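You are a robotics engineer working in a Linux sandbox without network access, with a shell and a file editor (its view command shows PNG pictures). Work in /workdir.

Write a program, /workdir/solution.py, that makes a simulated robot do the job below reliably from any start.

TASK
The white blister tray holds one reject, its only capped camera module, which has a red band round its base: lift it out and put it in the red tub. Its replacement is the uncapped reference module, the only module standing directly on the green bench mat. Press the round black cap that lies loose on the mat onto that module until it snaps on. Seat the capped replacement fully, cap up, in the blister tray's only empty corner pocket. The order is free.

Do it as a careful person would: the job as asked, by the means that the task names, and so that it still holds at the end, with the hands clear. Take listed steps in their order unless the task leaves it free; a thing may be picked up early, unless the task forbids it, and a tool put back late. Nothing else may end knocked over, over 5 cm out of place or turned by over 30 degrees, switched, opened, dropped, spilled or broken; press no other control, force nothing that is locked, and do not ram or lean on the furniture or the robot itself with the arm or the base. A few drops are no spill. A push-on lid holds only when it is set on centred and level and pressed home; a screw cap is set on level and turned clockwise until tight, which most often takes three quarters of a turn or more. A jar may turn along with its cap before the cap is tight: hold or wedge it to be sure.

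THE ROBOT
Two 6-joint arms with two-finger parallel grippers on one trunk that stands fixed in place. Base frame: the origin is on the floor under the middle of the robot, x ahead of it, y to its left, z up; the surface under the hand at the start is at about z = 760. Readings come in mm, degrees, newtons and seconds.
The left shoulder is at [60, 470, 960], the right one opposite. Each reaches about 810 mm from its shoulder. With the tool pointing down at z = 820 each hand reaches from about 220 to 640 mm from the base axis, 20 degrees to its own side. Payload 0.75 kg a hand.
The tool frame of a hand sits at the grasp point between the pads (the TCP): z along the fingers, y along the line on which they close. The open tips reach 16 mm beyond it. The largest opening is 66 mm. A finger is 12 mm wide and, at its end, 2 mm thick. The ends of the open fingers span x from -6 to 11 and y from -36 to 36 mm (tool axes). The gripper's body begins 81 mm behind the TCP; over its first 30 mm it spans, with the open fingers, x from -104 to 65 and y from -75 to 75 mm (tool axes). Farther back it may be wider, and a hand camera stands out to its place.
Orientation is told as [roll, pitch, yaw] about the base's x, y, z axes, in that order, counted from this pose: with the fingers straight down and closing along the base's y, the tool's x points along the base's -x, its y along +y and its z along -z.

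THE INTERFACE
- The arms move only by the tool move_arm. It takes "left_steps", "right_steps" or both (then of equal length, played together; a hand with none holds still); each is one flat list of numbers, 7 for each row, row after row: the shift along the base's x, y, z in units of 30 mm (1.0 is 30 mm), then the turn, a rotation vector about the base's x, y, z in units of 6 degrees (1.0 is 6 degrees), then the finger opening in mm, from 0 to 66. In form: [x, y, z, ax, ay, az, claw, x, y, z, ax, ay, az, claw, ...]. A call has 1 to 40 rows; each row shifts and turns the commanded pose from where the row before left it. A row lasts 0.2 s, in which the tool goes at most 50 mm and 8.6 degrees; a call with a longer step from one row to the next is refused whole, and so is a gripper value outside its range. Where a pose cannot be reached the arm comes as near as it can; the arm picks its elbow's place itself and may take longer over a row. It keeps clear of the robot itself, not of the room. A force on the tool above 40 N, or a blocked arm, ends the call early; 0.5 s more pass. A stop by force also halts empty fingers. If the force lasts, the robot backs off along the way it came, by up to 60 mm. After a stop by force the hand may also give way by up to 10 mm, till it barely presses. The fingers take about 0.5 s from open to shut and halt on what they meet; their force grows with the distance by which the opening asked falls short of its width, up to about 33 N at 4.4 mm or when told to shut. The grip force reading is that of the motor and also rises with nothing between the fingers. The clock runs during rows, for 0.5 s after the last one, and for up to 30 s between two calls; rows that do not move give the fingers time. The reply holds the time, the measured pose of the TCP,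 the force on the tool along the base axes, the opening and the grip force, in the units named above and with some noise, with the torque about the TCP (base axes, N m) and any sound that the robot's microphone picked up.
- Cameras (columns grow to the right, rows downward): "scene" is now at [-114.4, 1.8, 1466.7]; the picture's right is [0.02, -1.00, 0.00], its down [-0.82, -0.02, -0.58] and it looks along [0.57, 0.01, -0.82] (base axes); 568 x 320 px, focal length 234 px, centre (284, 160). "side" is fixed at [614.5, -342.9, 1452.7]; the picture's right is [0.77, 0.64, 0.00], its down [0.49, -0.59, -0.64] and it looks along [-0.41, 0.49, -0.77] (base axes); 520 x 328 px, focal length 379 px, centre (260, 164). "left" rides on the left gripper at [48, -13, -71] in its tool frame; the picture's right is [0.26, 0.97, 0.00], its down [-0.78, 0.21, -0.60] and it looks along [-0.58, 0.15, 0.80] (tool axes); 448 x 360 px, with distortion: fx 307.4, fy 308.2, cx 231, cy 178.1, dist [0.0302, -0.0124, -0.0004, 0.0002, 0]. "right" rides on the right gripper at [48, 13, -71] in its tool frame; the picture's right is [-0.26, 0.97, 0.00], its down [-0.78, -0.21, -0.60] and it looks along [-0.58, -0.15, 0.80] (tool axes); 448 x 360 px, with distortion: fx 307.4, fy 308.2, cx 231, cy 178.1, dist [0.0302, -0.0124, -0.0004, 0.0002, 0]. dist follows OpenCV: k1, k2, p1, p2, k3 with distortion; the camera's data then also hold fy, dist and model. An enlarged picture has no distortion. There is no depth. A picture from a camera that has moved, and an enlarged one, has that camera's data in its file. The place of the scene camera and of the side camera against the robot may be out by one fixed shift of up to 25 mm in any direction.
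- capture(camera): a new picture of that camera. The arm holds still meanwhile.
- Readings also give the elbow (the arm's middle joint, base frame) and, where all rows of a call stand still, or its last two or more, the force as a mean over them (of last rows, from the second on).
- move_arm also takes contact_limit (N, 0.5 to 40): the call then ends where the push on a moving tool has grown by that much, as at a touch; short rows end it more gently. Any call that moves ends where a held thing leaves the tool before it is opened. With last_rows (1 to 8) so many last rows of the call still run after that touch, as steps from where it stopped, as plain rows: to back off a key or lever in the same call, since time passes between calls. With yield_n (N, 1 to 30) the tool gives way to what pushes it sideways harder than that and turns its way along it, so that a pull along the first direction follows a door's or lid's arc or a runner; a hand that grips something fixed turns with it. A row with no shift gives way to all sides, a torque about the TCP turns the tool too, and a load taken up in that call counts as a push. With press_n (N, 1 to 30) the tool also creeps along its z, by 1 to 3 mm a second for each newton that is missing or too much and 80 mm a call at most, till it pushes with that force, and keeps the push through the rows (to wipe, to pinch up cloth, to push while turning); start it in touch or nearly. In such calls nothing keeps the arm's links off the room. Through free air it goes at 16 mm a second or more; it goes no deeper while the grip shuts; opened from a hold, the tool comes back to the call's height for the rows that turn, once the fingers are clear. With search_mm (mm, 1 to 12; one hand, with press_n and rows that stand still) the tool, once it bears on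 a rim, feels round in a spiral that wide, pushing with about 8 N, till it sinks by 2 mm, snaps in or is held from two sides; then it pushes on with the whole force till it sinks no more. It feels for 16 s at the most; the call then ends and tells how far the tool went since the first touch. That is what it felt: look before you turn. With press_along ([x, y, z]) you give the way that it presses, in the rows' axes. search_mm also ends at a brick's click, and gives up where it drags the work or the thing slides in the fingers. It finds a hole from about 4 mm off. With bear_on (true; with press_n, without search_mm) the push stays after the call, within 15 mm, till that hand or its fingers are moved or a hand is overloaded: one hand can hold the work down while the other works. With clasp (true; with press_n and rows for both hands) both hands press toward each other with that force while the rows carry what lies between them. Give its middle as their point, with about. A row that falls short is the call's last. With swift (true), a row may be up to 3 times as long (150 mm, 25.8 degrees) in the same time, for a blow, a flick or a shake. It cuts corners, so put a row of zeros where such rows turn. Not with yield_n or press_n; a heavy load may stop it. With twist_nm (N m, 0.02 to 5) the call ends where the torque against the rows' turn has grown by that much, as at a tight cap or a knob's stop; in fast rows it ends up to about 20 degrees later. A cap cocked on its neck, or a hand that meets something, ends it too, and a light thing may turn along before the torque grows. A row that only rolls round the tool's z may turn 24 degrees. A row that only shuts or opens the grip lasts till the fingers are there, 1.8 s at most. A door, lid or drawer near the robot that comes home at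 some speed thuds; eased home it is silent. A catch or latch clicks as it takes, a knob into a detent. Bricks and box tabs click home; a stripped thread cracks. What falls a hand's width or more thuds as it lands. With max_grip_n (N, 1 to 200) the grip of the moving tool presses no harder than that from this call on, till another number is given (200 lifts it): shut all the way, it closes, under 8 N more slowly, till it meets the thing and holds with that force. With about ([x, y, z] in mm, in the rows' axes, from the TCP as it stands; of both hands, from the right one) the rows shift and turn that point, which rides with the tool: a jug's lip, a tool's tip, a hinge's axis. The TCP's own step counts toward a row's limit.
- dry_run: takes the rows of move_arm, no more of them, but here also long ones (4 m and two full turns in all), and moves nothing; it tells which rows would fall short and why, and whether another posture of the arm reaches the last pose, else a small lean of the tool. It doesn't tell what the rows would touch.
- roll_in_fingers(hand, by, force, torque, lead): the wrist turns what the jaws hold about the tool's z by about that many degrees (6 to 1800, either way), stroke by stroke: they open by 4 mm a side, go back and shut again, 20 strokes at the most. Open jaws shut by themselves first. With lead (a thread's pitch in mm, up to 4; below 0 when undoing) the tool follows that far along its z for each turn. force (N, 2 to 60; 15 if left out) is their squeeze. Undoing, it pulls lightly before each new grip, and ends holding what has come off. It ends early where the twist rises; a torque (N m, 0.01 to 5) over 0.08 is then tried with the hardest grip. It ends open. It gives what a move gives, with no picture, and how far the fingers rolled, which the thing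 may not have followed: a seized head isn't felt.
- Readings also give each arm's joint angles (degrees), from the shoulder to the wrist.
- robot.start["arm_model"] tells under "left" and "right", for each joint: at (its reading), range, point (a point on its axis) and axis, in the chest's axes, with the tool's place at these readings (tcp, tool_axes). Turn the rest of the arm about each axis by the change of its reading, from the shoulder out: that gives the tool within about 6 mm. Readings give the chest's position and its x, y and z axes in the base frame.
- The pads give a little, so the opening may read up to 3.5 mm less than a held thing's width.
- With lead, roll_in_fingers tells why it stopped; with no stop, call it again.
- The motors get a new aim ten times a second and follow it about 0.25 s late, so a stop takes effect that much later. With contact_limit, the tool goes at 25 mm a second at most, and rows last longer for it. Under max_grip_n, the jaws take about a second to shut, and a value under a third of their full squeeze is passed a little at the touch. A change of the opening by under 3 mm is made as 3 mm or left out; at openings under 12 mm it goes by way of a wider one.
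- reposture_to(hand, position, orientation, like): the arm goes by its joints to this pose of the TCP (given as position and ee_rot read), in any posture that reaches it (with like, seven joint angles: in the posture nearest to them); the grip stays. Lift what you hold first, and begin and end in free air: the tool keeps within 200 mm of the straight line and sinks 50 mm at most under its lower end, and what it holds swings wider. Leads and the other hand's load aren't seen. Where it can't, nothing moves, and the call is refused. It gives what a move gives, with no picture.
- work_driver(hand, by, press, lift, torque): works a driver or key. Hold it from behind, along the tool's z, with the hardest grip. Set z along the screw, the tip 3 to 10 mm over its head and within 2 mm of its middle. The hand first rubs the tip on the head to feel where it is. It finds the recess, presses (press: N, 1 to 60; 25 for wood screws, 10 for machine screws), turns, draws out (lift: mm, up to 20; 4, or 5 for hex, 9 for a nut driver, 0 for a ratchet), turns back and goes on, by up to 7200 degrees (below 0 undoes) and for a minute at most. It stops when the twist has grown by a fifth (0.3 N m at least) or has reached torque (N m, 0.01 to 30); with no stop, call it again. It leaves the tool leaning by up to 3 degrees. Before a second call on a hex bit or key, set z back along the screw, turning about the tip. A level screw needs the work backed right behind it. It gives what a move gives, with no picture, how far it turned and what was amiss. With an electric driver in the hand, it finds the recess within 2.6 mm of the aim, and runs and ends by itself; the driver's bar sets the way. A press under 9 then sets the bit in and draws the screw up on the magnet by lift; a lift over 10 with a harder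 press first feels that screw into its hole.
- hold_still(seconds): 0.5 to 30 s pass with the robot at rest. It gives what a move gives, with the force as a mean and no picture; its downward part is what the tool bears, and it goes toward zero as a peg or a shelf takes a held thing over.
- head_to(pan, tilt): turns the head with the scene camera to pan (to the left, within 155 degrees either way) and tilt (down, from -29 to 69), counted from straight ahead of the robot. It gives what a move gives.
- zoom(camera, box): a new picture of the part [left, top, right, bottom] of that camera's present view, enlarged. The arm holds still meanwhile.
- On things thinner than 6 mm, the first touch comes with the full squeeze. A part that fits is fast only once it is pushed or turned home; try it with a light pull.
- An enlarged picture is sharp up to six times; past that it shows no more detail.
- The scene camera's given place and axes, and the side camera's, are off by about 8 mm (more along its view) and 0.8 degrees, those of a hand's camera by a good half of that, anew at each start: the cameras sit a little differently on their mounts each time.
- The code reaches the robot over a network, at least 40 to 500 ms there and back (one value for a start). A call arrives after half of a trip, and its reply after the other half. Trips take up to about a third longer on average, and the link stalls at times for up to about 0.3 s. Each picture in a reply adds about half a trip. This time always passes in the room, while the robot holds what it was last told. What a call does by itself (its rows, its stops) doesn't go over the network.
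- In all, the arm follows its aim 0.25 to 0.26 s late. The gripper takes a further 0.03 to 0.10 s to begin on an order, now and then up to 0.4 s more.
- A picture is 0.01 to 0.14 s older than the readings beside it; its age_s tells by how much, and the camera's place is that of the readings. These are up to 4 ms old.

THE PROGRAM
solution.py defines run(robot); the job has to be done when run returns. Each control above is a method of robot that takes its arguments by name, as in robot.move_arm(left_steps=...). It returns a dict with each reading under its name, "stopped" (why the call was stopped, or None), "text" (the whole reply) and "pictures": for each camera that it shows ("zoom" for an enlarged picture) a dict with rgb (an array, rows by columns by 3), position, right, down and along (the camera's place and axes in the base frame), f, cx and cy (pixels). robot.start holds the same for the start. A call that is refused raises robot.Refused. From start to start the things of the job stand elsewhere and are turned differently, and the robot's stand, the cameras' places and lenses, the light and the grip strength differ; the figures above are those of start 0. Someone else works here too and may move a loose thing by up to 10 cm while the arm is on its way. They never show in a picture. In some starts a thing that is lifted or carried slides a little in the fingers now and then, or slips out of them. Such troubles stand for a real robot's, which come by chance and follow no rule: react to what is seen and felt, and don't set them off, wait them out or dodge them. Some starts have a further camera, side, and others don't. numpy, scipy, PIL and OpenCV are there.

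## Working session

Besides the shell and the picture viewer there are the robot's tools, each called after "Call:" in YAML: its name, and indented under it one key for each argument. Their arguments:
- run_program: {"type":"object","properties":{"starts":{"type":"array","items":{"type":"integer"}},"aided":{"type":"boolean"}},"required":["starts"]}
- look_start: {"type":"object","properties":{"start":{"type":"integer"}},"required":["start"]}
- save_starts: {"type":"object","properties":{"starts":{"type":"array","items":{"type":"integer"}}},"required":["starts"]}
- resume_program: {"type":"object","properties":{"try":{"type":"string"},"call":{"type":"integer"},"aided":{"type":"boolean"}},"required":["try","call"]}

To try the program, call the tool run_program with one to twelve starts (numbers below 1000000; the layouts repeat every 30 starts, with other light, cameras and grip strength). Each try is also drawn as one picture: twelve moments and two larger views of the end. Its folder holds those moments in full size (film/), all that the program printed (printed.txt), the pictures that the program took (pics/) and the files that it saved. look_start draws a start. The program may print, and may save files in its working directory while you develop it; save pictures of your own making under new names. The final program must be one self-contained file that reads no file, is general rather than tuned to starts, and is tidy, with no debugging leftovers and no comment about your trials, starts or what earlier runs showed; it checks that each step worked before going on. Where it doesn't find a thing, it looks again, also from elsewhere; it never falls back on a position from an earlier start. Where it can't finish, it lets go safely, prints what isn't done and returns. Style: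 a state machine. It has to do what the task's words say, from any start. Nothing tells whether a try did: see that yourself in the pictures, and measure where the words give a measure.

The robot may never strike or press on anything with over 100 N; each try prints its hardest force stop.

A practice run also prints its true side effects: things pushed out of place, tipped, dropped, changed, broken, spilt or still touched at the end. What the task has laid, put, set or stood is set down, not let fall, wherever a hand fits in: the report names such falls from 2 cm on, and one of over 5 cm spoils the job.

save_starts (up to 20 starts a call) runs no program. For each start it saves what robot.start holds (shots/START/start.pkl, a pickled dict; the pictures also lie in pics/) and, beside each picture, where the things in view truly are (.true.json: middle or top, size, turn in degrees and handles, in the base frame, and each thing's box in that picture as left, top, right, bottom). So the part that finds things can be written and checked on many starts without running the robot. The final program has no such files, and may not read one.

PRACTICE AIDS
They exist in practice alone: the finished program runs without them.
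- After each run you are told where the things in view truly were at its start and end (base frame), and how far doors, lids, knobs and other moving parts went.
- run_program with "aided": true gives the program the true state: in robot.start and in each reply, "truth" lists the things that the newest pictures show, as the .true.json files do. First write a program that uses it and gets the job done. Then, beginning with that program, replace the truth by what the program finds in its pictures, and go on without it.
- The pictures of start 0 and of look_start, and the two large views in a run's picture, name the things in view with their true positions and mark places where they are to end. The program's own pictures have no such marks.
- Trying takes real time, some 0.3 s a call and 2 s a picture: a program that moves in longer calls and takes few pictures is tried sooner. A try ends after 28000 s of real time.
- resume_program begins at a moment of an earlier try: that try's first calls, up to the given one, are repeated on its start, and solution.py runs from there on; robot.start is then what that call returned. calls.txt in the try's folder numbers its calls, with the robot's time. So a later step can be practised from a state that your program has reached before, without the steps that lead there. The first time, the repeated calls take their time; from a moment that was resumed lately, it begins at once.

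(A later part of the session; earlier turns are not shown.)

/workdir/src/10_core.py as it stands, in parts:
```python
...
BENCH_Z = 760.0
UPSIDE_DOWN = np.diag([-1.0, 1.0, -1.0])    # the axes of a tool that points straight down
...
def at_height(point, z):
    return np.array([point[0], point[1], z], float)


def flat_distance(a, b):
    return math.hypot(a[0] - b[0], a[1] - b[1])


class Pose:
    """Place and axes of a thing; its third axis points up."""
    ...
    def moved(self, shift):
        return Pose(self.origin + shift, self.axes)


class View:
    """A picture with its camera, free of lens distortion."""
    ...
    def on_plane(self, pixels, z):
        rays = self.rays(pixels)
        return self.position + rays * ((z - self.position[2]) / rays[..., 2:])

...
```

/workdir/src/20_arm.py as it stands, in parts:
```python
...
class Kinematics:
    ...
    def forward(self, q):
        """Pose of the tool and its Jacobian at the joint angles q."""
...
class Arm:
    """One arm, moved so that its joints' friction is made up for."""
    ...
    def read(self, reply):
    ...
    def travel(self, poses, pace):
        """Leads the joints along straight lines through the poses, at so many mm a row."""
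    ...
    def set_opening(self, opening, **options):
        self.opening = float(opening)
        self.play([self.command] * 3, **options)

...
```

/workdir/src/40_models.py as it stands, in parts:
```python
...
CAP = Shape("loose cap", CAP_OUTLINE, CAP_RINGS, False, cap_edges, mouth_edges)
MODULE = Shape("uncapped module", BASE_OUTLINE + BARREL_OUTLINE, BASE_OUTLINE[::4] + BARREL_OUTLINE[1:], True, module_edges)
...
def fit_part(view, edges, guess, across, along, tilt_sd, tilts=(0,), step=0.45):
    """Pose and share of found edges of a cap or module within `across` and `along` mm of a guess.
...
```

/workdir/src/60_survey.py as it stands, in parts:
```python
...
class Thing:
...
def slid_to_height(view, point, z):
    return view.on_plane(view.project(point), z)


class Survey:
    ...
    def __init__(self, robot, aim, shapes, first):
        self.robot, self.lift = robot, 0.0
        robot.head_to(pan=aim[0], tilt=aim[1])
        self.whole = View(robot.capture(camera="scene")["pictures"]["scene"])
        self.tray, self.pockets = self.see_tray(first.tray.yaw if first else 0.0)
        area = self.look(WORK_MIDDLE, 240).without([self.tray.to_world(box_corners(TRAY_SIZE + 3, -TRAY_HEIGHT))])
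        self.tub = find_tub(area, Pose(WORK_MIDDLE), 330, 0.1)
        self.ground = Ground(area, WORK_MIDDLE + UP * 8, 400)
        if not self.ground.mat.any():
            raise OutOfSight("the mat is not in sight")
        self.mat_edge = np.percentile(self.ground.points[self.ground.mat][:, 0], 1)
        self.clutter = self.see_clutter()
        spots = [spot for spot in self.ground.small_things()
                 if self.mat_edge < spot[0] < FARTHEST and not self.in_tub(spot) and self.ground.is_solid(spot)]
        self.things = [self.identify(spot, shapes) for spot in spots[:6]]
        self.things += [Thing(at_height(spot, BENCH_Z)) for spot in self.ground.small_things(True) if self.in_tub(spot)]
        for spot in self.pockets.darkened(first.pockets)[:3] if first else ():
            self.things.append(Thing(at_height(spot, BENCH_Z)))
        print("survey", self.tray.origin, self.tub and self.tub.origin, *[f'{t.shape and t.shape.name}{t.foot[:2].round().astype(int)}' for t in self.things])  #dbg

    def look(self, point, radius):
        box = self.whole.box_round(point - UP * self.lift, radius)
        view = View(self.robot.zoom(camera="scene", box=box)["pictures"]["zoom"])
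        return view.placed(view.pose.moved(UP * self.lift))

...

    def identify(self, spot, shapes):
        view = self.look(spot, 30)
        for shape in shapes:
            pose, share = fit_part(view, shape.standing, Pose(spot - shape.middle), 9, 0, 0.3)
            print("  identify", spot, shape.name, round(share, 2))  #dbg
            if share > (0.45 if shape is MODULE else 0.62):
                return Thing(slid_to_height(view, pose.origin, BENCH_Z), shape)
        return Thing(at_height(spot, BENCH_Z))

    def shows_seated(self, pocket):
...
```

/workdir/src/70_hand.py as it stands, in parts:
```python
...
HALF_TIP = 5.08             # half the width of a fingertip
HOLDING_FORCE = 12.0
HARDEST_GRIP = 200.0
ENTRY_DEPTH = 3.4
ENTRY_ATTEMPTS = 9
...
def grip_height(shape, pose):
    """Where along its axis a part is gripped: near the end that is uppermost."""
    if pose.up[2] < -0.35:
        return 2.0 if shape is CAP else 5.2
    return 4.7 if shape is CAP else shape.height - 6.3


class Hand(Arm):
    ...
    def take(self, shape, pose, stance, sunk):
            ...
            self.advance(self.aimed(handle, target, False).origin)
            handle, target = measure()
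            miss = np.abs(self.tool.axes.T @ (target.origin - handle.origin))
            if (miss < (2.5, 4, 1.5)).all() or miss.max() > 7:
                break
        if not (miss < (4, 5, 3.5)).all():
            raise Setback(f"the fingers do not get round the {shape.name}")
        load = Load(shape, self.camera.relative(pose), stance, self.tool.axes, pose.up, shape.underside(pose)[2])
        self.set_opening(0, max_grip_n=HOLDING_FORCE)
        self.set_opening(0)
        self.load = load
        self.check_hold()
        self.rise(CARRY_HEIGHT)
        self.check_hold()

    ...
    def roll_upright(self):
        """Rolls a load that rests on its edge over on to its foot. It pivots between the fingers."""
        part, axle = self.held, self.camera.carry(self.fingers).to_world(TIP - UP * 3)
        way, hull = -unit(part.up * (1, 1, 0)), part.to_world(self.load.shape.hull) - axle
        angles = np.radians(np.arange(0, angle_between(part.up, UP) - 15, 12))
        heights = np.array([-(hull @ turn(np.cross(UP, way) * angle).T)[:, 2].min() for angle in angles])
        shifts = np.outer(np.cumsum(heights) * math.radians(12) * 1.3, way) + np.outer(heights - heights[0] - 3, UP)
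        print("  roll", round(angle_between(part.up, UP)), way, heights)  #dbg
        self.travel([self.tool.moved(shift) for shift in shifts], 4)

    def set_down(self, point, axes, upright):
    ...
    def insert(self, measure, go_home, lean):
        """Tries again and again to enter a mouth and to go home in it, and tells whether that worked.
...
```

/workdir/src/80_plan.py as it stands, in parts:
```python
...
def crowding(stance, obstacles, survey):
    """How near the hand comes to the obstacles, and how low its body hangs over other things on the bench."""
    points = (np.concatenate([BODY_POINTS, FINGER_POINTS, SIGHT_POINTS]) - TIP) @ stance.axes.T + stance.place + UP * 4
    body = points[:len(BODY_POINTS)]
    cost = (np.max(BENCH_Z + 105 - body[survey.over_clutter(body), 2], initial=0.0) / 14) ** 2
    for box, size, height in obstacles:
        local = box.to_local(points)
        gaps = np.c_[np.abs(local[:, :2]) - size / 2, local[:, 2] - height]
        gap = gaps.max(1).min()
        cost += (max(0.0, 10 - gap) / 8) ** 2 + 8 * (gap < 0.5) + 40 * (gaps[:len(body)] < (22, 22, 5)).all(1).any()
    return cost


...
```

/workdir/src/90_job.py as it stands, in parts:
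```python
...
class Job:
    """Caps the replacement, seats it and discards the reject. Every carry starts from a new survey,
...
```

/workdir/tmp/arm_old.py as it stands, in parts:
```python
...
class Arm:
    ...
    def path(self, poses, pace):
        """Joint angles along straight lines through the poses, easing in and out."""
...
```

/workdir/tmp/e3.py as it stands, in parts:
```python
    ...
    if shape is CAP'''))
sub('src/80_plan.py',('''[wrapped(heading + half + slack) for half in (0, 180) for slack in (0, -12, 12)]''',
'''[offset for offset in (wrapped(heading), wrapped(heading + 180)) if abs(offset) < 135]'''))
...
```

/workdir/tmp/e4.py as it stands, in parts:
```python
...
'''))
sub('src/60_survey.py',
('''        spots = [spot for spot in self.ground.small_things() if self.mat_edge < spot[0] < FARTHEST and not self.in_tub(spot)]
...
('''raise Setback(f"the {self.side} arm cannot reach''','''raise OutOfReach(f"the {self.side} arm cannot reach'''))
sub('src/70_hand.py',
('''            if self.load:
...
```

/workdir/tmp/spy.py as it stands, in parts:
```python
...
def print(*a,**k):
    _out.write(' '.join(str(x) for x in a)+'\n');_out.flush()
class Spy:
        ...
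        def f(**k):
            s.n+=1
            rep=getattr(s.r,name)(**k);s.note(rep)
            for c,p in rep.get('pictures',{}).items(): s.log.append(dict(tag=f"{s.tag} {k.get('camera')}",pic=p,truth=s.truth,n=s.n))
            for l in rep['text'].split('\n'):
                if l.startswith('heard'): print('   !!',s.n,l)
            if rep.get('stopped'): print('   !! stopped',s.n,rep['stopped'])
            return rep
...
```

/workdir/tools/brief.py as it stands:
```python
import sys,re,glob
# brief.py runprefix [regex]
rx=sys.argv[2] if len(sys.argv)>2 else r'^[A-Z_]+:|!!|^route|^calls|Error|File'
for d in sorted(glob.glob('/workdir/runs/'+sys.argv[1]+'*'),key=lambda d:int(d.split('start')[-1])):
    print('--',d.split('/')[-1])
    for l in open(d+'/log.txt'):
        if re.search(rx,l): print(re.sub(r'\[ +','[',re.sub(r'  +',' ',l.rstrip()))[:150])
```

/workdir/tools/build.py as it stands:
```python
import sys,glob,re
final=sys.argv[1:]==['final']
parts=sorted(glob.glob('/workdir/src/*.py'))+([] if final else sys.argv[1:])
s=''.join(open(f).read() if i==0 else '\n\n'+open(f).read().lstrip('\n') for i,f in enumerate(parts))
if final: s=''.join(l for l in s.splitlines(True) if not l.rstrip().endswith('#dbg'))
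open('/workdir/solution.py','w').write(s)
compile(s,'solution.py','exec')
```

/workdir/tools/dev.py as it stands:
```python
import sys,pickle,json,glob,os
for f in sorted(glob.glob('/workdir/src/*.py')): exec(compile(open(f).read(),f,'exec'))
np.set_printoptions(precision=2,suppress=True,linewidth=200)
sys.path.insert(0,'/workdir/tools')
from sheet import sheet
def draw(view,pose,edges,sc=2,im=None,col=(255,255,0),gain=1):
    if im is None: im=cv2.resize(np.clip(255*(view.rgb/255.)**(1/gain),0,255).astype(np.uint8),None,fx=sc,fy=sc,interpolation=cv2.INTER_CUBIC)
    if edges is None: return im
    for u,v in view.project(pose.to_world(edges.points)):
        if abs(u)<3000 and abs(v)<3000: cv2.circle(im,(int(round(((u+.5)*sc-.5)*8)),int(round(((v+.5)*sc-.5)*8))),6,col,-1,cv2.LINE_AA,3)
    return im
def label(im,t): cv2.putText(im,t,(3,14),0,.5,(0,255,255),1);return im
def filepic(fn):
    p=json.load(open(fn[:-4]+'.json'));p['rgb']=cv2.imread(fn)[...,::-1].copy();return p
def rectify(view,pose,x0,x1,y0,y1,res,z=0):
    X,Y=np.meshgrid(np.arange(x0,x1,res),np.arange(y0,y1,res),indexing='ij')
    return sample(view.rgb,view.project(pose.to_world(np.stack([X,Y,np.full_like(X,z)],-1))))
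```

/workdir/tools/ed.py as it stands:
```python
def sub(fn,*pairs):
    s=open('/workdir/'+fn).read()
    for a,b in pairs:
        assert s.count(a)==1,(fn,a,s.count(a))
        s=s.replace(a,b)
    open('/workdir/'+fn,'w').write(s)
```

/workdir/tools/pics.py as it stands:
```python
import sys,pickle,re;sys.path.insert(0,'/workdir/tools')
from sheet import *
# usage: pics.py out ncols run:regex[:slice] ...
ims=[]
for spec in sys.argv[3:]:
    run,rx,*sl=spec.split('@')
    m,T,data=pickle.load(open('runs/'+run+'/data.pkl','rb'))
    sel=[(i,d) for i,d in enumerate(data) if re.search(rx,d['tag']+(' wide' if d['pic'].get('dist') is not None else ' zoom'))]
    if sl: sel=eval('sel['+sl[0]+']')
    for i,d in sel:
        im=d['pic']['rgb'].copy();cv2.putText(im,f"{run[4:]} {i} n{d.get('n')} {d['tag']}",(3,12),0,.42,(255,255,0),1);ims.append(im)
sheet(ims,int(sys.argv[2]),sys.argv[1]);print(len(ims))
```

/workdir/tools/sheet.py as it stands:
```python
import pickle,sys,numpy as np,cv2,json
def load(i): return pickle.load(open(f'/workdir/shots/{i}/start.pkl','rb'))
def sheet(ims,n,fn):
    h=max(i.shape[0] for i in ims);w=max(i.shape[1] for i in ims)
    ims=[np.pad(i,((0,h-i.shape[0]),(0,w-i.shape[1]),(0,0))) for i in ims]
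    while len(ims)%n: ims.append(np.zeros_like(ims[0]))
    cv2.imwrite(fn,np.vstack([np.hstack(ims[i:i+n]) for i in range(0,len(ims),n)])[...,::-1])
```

```bash
cd /workdir && python3 tools/brief.py 027 '^[A-Z_]+:|!!|^ROLL|^AFTER' | cut -c1-130
```

```text
-- 027_start1
 !! stopped 28 stopped in row 5 (left hand): the held thing left the tool; the commanded pose is now the measured one
SET_ASIDE: the left arm was stopped: stopped in row 5 (left hand): the held thing left the tool; the commanded pose is now the mea
AFTER flip 180
ROLL 5 14 122 (11,-4)->(10,-2.4) F-3 90 (21,-5)->(20,-5.4) F-3 58 (28,-10)->(27,-10.0) F-3 31
AFTER right 0
AFTER flip 0
AFTER flip 90
AFTER right 0
AFTER flip 180
ROLL 12 15 124 (11,-4)->(11,-2.0) F-4 91 (22,-6)->(21,-4.4) F-4 59 (29,-11)->(29,-11.2) F-6 24
AFTER right 0
AFTER flip 180
PICK_UP: the left hand does not see the loose cap
SURVEY: the loose cap is not in sight
 !! stopped 341 stopped in row 10 (left hand): the held thing left the tool; the commanded pose is now the measured one
SET_ASIDE: the left arm was stopped: stopped in row 10 (left hand): the held thing left the tool; the commanded pose is now the me
AFTER right 180
ROLL 5 15 125 (12,-4)->(10,-2.6) F-4 90 (22,-7)->(21,-6.7) F-3 50 (28,-12)->(27,-11.9) F-4 23
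AFTER right 0
AFTER flip 180
ROLL 12 14 127 (14,-5)->(10,-2.2) F-17 95 (22,-7)->(20,-5.4) F-17 63 (27,-13)->(27,-10.6) F0 34
AFTER right 0
AFTER flip 180
 !! stopped 527 stopped in row 10 (left hand): the held thing left the tool; the commanded pose is now the measured one
SET_ASIDE: the left arm was stopped: stopped in row 10 (left hand): the held thing left the tool; the commanded pose is now the me
AFTER right 180
ROLL 5 13 129 (13,-5)->(10,-2.2) F-15 112 (22,-6)->(22,-4.8) F-15 74 (27,-11)->(28,-12.2) F1 40
AFTER right 0
AFTER flip 180
ROLL 12 15 124 (11,-5)->(11,-2.2) F-2 89 (21,-7)->(22,-7.2) F-3 47 (27,-12)->(26,-11.8) F-4 27
AFTER right 0
-- 027_start4
AFTER flip 180
 !! stopped 63 stopped in row 16 (left hand): the held thing left the tool; the commanded pose is now the measured one
SET_ASIDE: the left arm was stopped: stopped in row 16 (left hand): the held thing left the tool; the commanded pose is now the me
AFTER right 180
ROLL 5 14 110 (14,-5)->(15,-4.3) F-4 58 (23,-7)->(22,-8.4) F-7 34 (28,-13)->(27,-9.2) F1 31
AFTER right 0
AFTER flip 0
AFTER flip 180
 !! stopped 206 stopped in row 6 (left hand): the held thing left the tool; the commanded pose is now the measured one
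SET_ASIDE: the left arm was stopped: stopped in row 6 (left hand): the held thing left the tool; the commanded pose is now the mea
AFTER right 180
ROLL 12 13 125 (13,-4)->(10,-0.3) F-16 116 (23,-4)->(23,-2.0) F-16 90 (30,-9)->(30,-6.9) F1 63
AFTER right 180
ROLL 5 14 125 (14,-5)->(15,-3.2) F-3 77 (24,-6)->(24,-8.2) F-4 41 (30,-11)->(28,-11.1) F-4 27
AFTER right 0
AFTER flip 180
ROLL 12 14 125 (11,-4)->(8,0.2) F-17 124 (20,-5)->(18,-0.2) F-15 119 (27,-10)->(28,-8.4) F1 89
AFTER right 180
 !! stopped 406 stopped in row 9 (left hand): the held thing left the tool; the commanded pose is now the measured one
SET_ASIDE: the left arm was stopped: stopped in row 9 (left hand): the held thing left the tool; the commanded pose is now the mea
AFTER right 180
ROLL 5 14 119 (11,-4)->(11,-2.3) F-2 86 (20,-5)->(20,-6.4) F-4 58 (27,-10)->(27,-8.7) F-2 45
AFTER right 0
AFTER flip 180
ROLL 12 13 125 (13,-5)->(15,-2.7) F-2 76 (22,-7)->(23,-6.3) F-1 49 (27,-12)->(27,-12.1) F-0 24
AFTER right 0
```

```bash
cd /workdir && cat > tools/moves.py <<'EOF'
import sys,pickle,glob,numpy as np
# moves.py runprefix [names]: when things moved
names=sys.argv[2].split(',') if len(sys.argv)>2 else ['reject tub']
for d in sorted(glob.glob('/workdir/runs/'+sys.argv[1]+'*')):
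    m,T,data=pickle.load(open(d+'/data.pkl','rb'));last={};out=[]
    for i,x in enumerate(data):
        for t in x['truth']:
            if t['name'] in names:
                c=np.array(t.get('centre',t.get('top')));n=t['name']
                if n in last and np.linalg.norm(c-last[n][0])>1.5: out.append(f"{n[:10]} pic{last[n][1]}-{i} n{x['n']} {x['tag']} {(c-last[n][0]).astype(int)}")
                last[n]=(c,i)
    if out: print(d.split('/')[-1],*out,sep='\n   ')
EOF
python3 tools/moves.py 027; grep -c "left the tool" runs/026*/log.txt; grep -n "^route.*ASIDE\|^== \|^ROLL\|!!" runs/027_start4/log.txt | grep route | cut -c1-100 | head -30;  grep -n -B12 -m1 "does not see" runs/027_start1/log.txt | cut -c1-120
```

```text
027_start4
   reject tub pic192-193 n452 SET_ASIDE left [-5 -2  0]
runs/026_start1/log.txt:0
runs/026_start2/log.txt:0
runs/026_start4/log.txt:0
runs/026_start6/log.txt:0
11:route left 2.1 SET_ASIDE [(454, -30, 30), (464, -60, -26)]
45:route left 2.1 SET_ASIDE [(477, -60, -26), (462, -30, 30)]
76:route left 1.4 SET_ASIDE [(439, 30, 30), (413, 0, -26)]
105:route left 1.6 SET_ASIDE [(432, -30, -26), (472, -30, 30)]
136:route left 2.1 SET_ASIDE [(454, -30, 30), (425, -60, -26)]
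169:route left 1.6 SET_ASIDE [(431, 30, 30), (442, -30, -26)]
200:route left 1.6 SET_ASIDE [(407, 0, -26), (472, -30, 30)]
237:route left 2.8 SET_ASIDE [(461, -30, 30), (433, -60, -26)]
268:route left 2.1 SET_ASIDE [(441, -60, -26), (472, -30, 30)]
303:route left 1.6 SET_ASIDE [(416, -30, -26), (472, -30, 30)]
340:route left 2.1 SET_ASIDE [(451, 30, 30), (406, -60, -26)]
371:route left 1.6 SET_ASIDE [(433, 30, 30), (442, -30, -26)]
400:route left 2.1 SET_ASIDE [(462, -30, 30), (464, -60, -26)]
433:route left 2.1 SET_ASIDE [(483, -30, 30), (426, 0, -26)]
285-  coarse [391.30 -38.46 766.93] [-0.37 -0.30 -0.88] 0.38
286-  cand uncapped module [369.96 -19.11 770.22] [367.21 -15.32 774.97] [ 0.02  0.02  1.00] 0.28
287-  tumbled [366.31  -2.58 793.97] [ 0.05  0.66 -0.75] 0.6 0.23
288-  cand loose cap [ 441.96   85.89  770.22] [ 433.36   93.92  785.43] [ 0.05 -0.01  1.00] 0.33
289-  coarse [ 435.53   93.68  775.58] [ 0.03 -0.19  0.98] 0.36
290-  coarse [ 457.25   82.13  753.67] [ 0.24  0.32 -0.92] 0.49
291-  cand uncapped module [ 441.96   85.89  770.22] [ 444.56   86.20  764.74] [-0.07 -0.00  1.00] 0.87
292-  cand loose cap [ 230.46   39.39  770.22] [ 223.90   30.42  741.69] [ 0.00  0.00  1.00] 0.05
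293-  coarse [ 227.13   33.03  756.12] [ 0.28  0.30  0.91] 0.05
294-  coarse [ 224.82   28.93  754.65] [-0.31 -0.32 -0.90] 0.07
295-  cand uncapped module [ 230.46   39.39  770.22] [ 222.27   35.89  738.94] [-0.01 -0.00  1.00] 0.19
296-  tumbled [ 236.23   24.68  757.88] [ 0.98 -0.05 -0.20] 0.31 0.6
297:PICK_UP: the left hand does not see the loose cap
```

```bash
cd /workdir && python3 tools/pics.py tmp/a.png 3 '027_start4@.@191:194' '027_start1@scene@-1:' >/dev/null; sed -n 255,275p runs/027_start1/log.txt | grep -E "^survey|^route|AFTER|==" ; python3 - <<'EOF'
import pickle
m,T,d=pickle.load(open('/workdir/runs/027_start1/data.pkl','rb'))
for i,x in enumerate(d):
    if 215<x['n']<300 and (x['pic'].get('dist') is not None or 'SET' in x['tag']): print(i,x['n'],x['tag'],[(t['centre'],t.get('tilt')) for t in x['truth'] if t['name']=='round cap' and t['centre'][2]<776])
EOF
```

```text
AFTER flip 180
== SURVEY t=429
survey [ 493.79 -127.65  771.00] [ 294.66  114.39  759.99] uncapped module[ 436   83] uncapped module[ 474  336]
route left 1.5 PRESS_CAP [(426, -15, 12), (540, 0, 12)]
== PICK_UP t=432
92 220 PICK_UP left [([446.0, 182.0, 766.0], 180)]
94 223 PICK_UP left [([446.0, 182.0, 766.0], 180)]
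101 243 SET_ASIDE left [([467.0, 245.0, 772.0], 124)]
102 245 SET_ASIDE left [([467.0, 238.0, 772.0], 91)]
103 247 SET_ASIDE left [([467.0, 230.0, 773.0], 59)]
104 249 SET_ASIDE left [([467.0, 223.0, 770.0], 24)]
105 252 SET_ASIDE left [([467.0, 220.0, 766.0], 0)]
111 261 PICK_UP left [([467.0, 220.0, 766.0], 0)]
118 287 SET_ASIDE left [([471.0, 338.0, 766.0], 180)]
124 296 PICK_UP left [([471.0, 338.0, 766.0], 180)]
126 299 PICK_UP left [([471.0, 338.0, 766.0], 180)]
```

View /workdir/tmp/a.png

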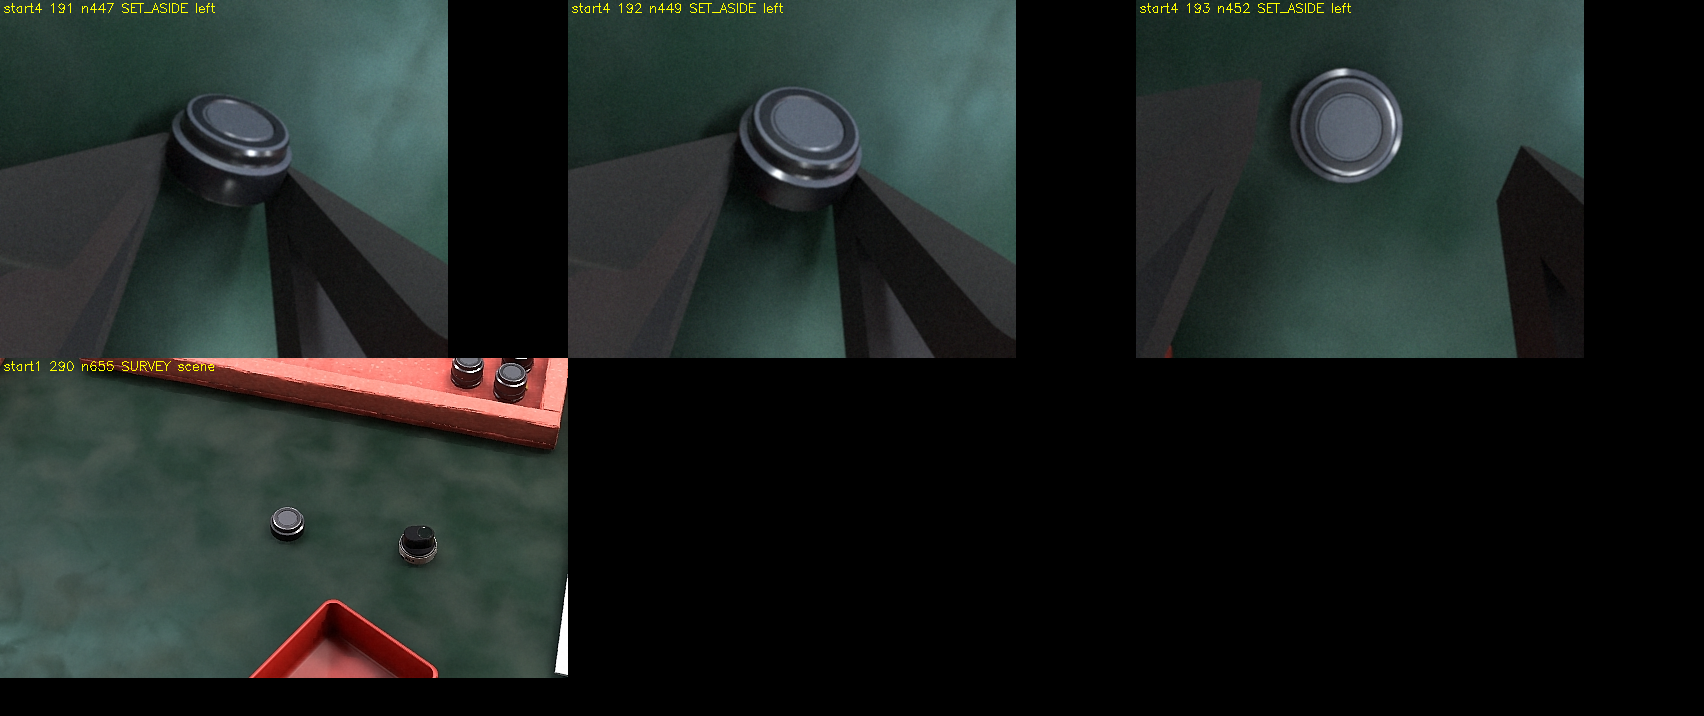

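```bash
cd /workdir && python3 - <<'EOF'
import re
for s in (1,4):
    L=open(f'runs/027_start{s}/log.txt').read().split('\n');last=None;route=None
    for i,l in enumerate(L):
        if l.startswith('  take'): last=l
        if l.startswith('route'): route=l
        if l.startswith('== SET_ASIDE'):
            print(s,re.sub(r' +',' ',last)[5:48],route.split('ASIDE')[1],'SLIP' if 'left the tool' in L[i+1] else '')
EOF
```

```text
1  [ 0.36 -0.65 1.31] [-0.03 -0.02 1.00] (3,   [(463, -30, -26), (471, -30, 30)] SLIP
1  [-0.16 -1.39 -0.29] [ 0.02 0.04 -1.00] (3,  [(451, -30, 30), (464, -60, -26)] 
1  [-1.85 -0.54 0.97] [-0.02 -0.02 1.00] (3,   [(481, -60, -26), (471, -30, 30)] 
1  [-0.01 0.22 0.97] [-0.03 -0.04 1.00] (3, 1  [(468, -30, 30), (464, -60, -26)] 
1  [ 0.55 0.53 0.45] [-0.08 -1.00 -0.01] (3,   [(483, -58, -26), (471, -30, 30)] 
1  [-0.49 0.05 0.96] [-0.03 -0.04 1.00] (3, 1  [(462, -30, 30), (464, -60, -26)] 
1  [-0.42 -0.70 0.62] [ 0.03 0.04 -1.00] (3,   [(491, -30, 30), (471, -60, -26)] 
1  [ 0.62 -0.07 -0.91] [-0.03 -0.02 1.00] (3,  [(477, -60, -26), (471, -30, 30)] 
1  [-0.41 -0.69 -0.45] [ 0.01 0.05 -1.00] (3,  [(424, -30, 30), (459, -30, -26)] SLIP
1  [ 0.14 1.47 1.38] [ 0.03 0.04 -1.00] (3, 1  [(421, -30, 30), (472, -60, -26)] 
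1  [ 0.17 -0.59 1.00] [-0.04 -0.03 1.00] (3,   [(481, -30, 30), (471, -60, -26)] 
1  [-0.96 -0.44 0.61] [ 0.02 0.02 -1.00] (3,   [(500, -60, -26), (471, -30, 30)] 
1  [ 0.99 -0.64 0.77] [-0.02 -0.04 1.00] (3,   [(448, -30, 30), (455, -30, -26)] 
1  [-0.72 -0.45 0.03] [ 0.03 0.04 -1.00] (3,   [(481, -30, 30), (471, -60, -26)] SLIP
1  [-1.01 0.22 -0.17] [ 0.21 0.13 -0.97] (3,   [(460, -30, -26), (471, -30, 30)] 
1  [-0.34 -0.83 -0.11] [-0.03 -0.04 1.00] (3,  [(435, -30, 30), (455, -30, -26)] 
1  [ 0.73 -0.09 1.30] [ 0.04 0.03 -1.00] (3,   [(501, -30, 30), (476, -60, -26)] 
4  [ 0.89 -0.10 0.04] [ 0.02 0.04 1.00] (3, 1  [(454, -30, 30), (464, -60, -26)] 
4  [-0.24 1.07 0.26] [-0.04 -0.04 -1.00] (3,   [(477, -60, -26), (462, -30, 30)] SLIP
4  [ 0.46 0.52 0.37] [-0.02 -0.03 -1.00] (3,   [(439, 30, 30), (413, 0, -26)] 
4  [-0.40 0.66 0.38] [ 0.05 0.05 1.00] (3, 0.  [(432, -30, -26), (472, -30, 30)] 
4  [ 0.56 1.23 0.44] [ 0.02 0.04 1.00] (3, 0.  [(454, -30, 30), (425, -60, -26)] 
4  [ 0.12 0.69 0.81] [-0.02 -0.03 -1.00] (3,   [(431, 30, 30), (442, -30, -26)] SLIP
4  [ 0.36 0.89 -1.45] [-0.12 -0.07 -0.99] (3,  [(407, 0, -26), (472, -30, 30)] 
4  [-0.20 0.05 -0.18] [-0.03 -0.04 -1.00] (3,  [(461, -30, 30), (433, -60, -26)] 
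4  [ 0.71 -0.91 0.76] [ 0.05 0.04 1.00] (3, 0  [(441, -60, -26), (472, -30, 30)] 
4  [ 0.15 1.20 0.05] [-0.04 -0.07 -1.00] (3,   [(416, -30, -26), (472, -30, 30)] 
4  [ 0.03 0.30 0.97] [-0.02 -0.03 -1.00] (3,   [(451, 30, 30), (406, -60, -26)] SLIP
4  [ 0.03 0.64 -0.02] [-0.02 -0.03 -1.00] (3,  [(433, 30, 30), (442, -30, -26)] 
4  [ 0.05 0.26 -0.84] [ 0.02 0.04 1.00] (3, 1  [(462, -30, 30), (464, -60, -26)] 
4  [ 1.16 -0.62 0.01] [-0.03 -0.04 -1.00] (3,  [(483, -30, 30), (426, 0, -26)] 
```

```bash
cd /workdir && cat > tmp/e5.py <<'EOF'
import sys; sys.path.insert(0,'tools')
from ed import sub
sub('src/70_hand.py',
('return 2.0 if shape is CAP else 5.2','return 2.8 if shape is CAP else 5.2'),
('''HOLDING_FORCE = 12.0
HARDEST_GRIP = 200.0
''','''LIGHT_GRIP, HOLDING_GRIP, HARDEST_GRIP = 5.0, 12.0, 200.0
'''),
('max_grip_n=HOLDING_FORCE','max_grip_n=HOLDING_GRIP'),
('math.radians(12) * 1.3, way)','math.radians(12) * 1.4, way)'),
('''        self.travel([self.tool.moved(shift) for shift in shifts], 4)
''','''        self.set_opening(0, max_grip_n=LIGHT_GRIP)
        self.travel([self.tool.moved(shift) for shift in shifts], 4)
'''))
sub('src/80_plan.py',
('''        gap = gaps.max(1).min()
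        cost += (max(0.0, 10 - gap) / 8) ** 2 + 8 * (gap < 0.5) + 40 * (gaps[:len(body)] < (22, 22, 5)).all(1).any()
''','''        gap, body_gap = gaps.max(1).min(), (gaps[:len(body)] - (15, 15, 0)).max(1).min()
        cost += (max(0.0, 10 - gap) / 8) ** 2 + 8 * (gap < 0.5) + (max(0.0, 20 - body_gap) / 6) ** 2
'''))
sub('src/60_survey.py',
('''        self.things = [self.identify(spot, shapes) for spot in spots[:6]]
''','''        self.things = self.identify(spots[:6], shapes)
'''),
('''    def identify(self, spot, shapes):
        view = self.look(spot, 30)
        for shape in shapes:
            pose, share = fit_part(view, shape.standing, Pose(spot - shape.middle), 9, 0, 0.3)
            print("  identify", spot, shape.name, round(share, 2))  #dbg
            if share > (0.45 if shape is MODULE else 0.62):
                return Thing(slid_to_height(view, pose.origin, BENCH_Z), shape)
        return Thing(at_height(spot, BENCH_Z))
''','''    def identify(self, spots, shapes):
        """The things at the spots. Each shape in turn goes to the one that it fits best."""
        things, views = [Thing(at_height(spot, BENCH_Z)) for spot in spots], [self.look(spot, 30) for spot in spots]
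        for shape in shapes:
            fits = [(k, *fit_part(view, shape.standing, Pose(spot - shape.middle), 9, 0, 0.3))
                    for k, (spot, view) in enumerate(zip(spots, views)) if things[k].shape is None]
            k, pose, share = max(fits, key=lambda fit: fit[2], default=(0, None, 0.0))
            print("  identify", shape.name, [(spots[f[0]][:2], round(f[2], 2)) for f in fits])  #dbg
            if share > (0.45 if shape is MODULE else 0.62):
                things[k] = Thing(slid_to_height(views[k], pose.origin, BENCH_Z), shape)
        return things
'''))
EOF
python3 tmp/e5.py; grep -h "identify" runs/026_start2/log.txt runs/027_start1/log.txt | grep uncapped | awk '{print $(NF-5),$(NF-4),$NF}' | sed 's/\[//' | sort -k2n | awk '{printf "%s:%s ", int($2), $3}' | fold -w 200; ls tmp/*.py | tr '\n' ' '
```

```text
14:0.48 14:0.49 14:0.5 14:0.5 14:0.51 14:0.56 14:0.56 14:0.59 14:0.6 14:0.7 14:0.73 14:0.55 14:0.57 14:0.62 14:0.67 15:0.48 15:0.49 15:0.57 15:0.57 15:0.59 15:0.63 15:0.63 15:0.55 15:0.55 15:0.56 17:0
.67 17:0.69 17:0.71 81:0.53 81:0.53 81:0.53 81:0.54 81:0.54 81:0.55 81:0.55 81:0.55 83:0.64 83:0.64 83:0.64 83:0.64 83:0.64 83:0.64 83:0.64 83:0.64 83:0.64 83:0.65 83:0.7 83:0.71 135:0.34 153:0.32 176
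:0.41 186:0.38 192:0.11 195:0.28 200:0.36 212:0.41 252:0.37 275:0.44 278:0.39 278:0.4 279:0.41 279:0.42 279:0.43 279:0.39 279:0.39 279:0.4 279:0.42 279:0.38 281:0.39 281:0.4 281:0.41 281:0.42 281:0.38
 281:0.38 281:0.38 314:0.42 315:0.46 315:0.46 315:0.42 315:0.43 315:0.45 317:0.43 330:0.41 332:0.47 332:0.47 341:0.44 tmp/an.py tmp/an2.py tmp/arm_old.py tmp/collect.py tmp/e1.py tmp/e2.py tmp/e3.py tmp/e4.py tmp/e5.py tmp/ent.py tmp/expA.py tmp/expB.py tmp/expC.py tmp/expD.py tmp/expE.py tmp/expF.py tmp/expG.py tmp/expH.py tmp/expI.py tmp/expJ.py tmp/expK.py tmp/expM.py tmp/expN.py tmp/expO.py tmp/expP.py tmp/g1.py tmp/g2.py tmp/g3.py tmp/g4.py tmp/g5.py tmp/h1.py tmp/h2.py tmp/h3.py tmp/h4.py tmp/h5.py tmp/h6.py tmp/h7.py tmp/h8.py tmp/h9.py tmp/i1.py tmp/i2.py tmp/i3.py tmp/i4.py tmp/i5.py tmp/i6.py tmp/j1.py tmp/j2.py tmp/k1.py tmp/k2.py tmp/k3.py tmp/k4.py tmp/k5.py tmp/k6.py tmp/k7.py tmp/k8.py tmp/lay.py tmp/lib.py tmp/m1.py tmp/n1.py tmp/n2.py tmp/n3.py tmp/n4.py tmp/n5.py tmp/n6.py tmp/o1.py tmp/o2.py tmp/o3.py tmp/o4.py tmp/o5.py tmp/o6.py tmp/o7.py tmp/o8.py tmp/spy.py tmp/watch.py 
```

```bash
cd /workdir && cat > tmp/p1.py <<'EOF'
exec(open('/workdir/tools/dev.py').read())
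from collections import defaultdict
R=defaultdict(list)
for run in ('026_start2','027_start1','027_start4','026_start6'):
    m,T,data=pickle.load(open('runs/'+run+'/data.pkl','rb'))
    n=0
    for i,d in enumerate(data):
        if d['tag']!='SURVEY scene' or d['pic']['f']<1200: continue
        v=View(d['pic']);spot=v.on_plane((v.width/2,v.height/2),768)
        ts=[t for t in d['truth'] if t['name'] in('round cap','reference module') and flat_distance(t['centre'],spot)<35]
        if not ts: continue
        t=min(ts,key=lambda t:flat_distance(t['centre'],spot));key=(run,t['name'],t.get('tilt'))
        if len(R[key])>=7: continue
        R[key].append(round(fit_part(v,mouth_edges,Pose(spot+CAP.middle,UPSIDE_DOWN),9,0,0.3)[1],2))
for k,x in R.items(): print(k,x)
EOF
python3 tmp/p1.py
```

```text
('026_start2', 'reference module', 0) [0.49, 0.47, 0.51, 0.5, 0.47, 0.48, 0.48]
('026_start2', 'round cap', 0) [0.51]
('026_start2', 'round cap', 180) [0.69, 0.65, 0.67, 0.67, 0.67, 0.65, 0.66]
('027_start1', 'reference module', 0) [0.51, 0.51, 0.52, 0.53, 0.53, 0.51, 0.51]
('027_start1', 'round cap', 0) [0.92, 0.58, 0.78, 0.83, 0.86, 0.91, 0.94]
('027_start1', 'round cap', 180) [0.69, 0.67, 0.69, 0.69, 0.72, 0.65, 0.7]
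('027_start1', 'round cap', 90) [0.32]
('027_start4', 'reference module', 0) [0.47, 0.42, 0.49, 0.49, 0.45, 0.49, 0.49]
('027_start4', 'round cap', 0) [0.72, 0.51, 0.78, 0.68, 0.72, 0.69, 0.71]
('027_start4', 'round cap', 180) [0.67, 0.65, 0.66, 0.63, 0.69, 0.72, 0.65]
```

```bash
cd /workdir && cat > tmp/expQ.py <<'EOF'
import os
_rng=np.random.default_rng(int.from_bytes(os.urandom(4),'little'))
_count={}
_play=Arm.play
def _play2(self,commands,**o):
    tag=self.robot.tag
    load=getattr(self,'load',None)
    if load and not o and tag in('PICK_UP','PRESS_CAP','SEAT','DISCARD'):
        a,b=self.kin.forward(self.command)[0].origin,self.kin.forward(commands[-1])[0].origin
        key=load.shape is CAP and 'cap' or (_job[0].seated and 'reject' or 'repl')
        far=np.linalg.norm(a-b)
        if far>6 and _count.get(key,0)<1 and _rng.random()<(0.3 if far>35 else 0.2):
            _count[key]=_count.get(key,0)+1
            r=int(_rng.integers(0,len(commands)))
            mv=self.robot.move_arm
            def move(**k):
                n=self.side+'_steps';rows=np.array(k[n]).reshape(-1,7)[:r+2];rows=np.r_[rows,[[0]*7]];rows[min(r,len(rows)-1):,6]=36
                rep=dict(mv(**{n:[float(x) for x in rows.ravel()]}));rep['stopped']=f'INJECTED {key} {tag} at {np.round(rep[self.side+"_position"])}'
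                return rep
            self.robot.move_arm=move
            try: return _play(self,commands)
            finally: del self.robot.move_arm
    return _play(self,commands,**o)
Arm.play=_play2
_job=[]
_init=Job.__init__
def _init2(self,r): _job.append(self);_init(self,r)
Job.__init__=_init2
EOF
cat >> tmp/spy.py <<'EOF'
_lo=Job.look_over
def _look_over(self):
    try: return _lo(self)
    finally:
        T=self.robot.T
        print('TRUE',*[f"{k[:3]}{T[k].astype(int)}/{T[k+' tilt']}" for k in ('round cap','reference module','red-banded reject module','reject tub') if k in T])
Job.look_over=_look_over
EOF
python3 tools/build.py tmp/expQ.py tmp/spy.py
```

```text
(no output)
```

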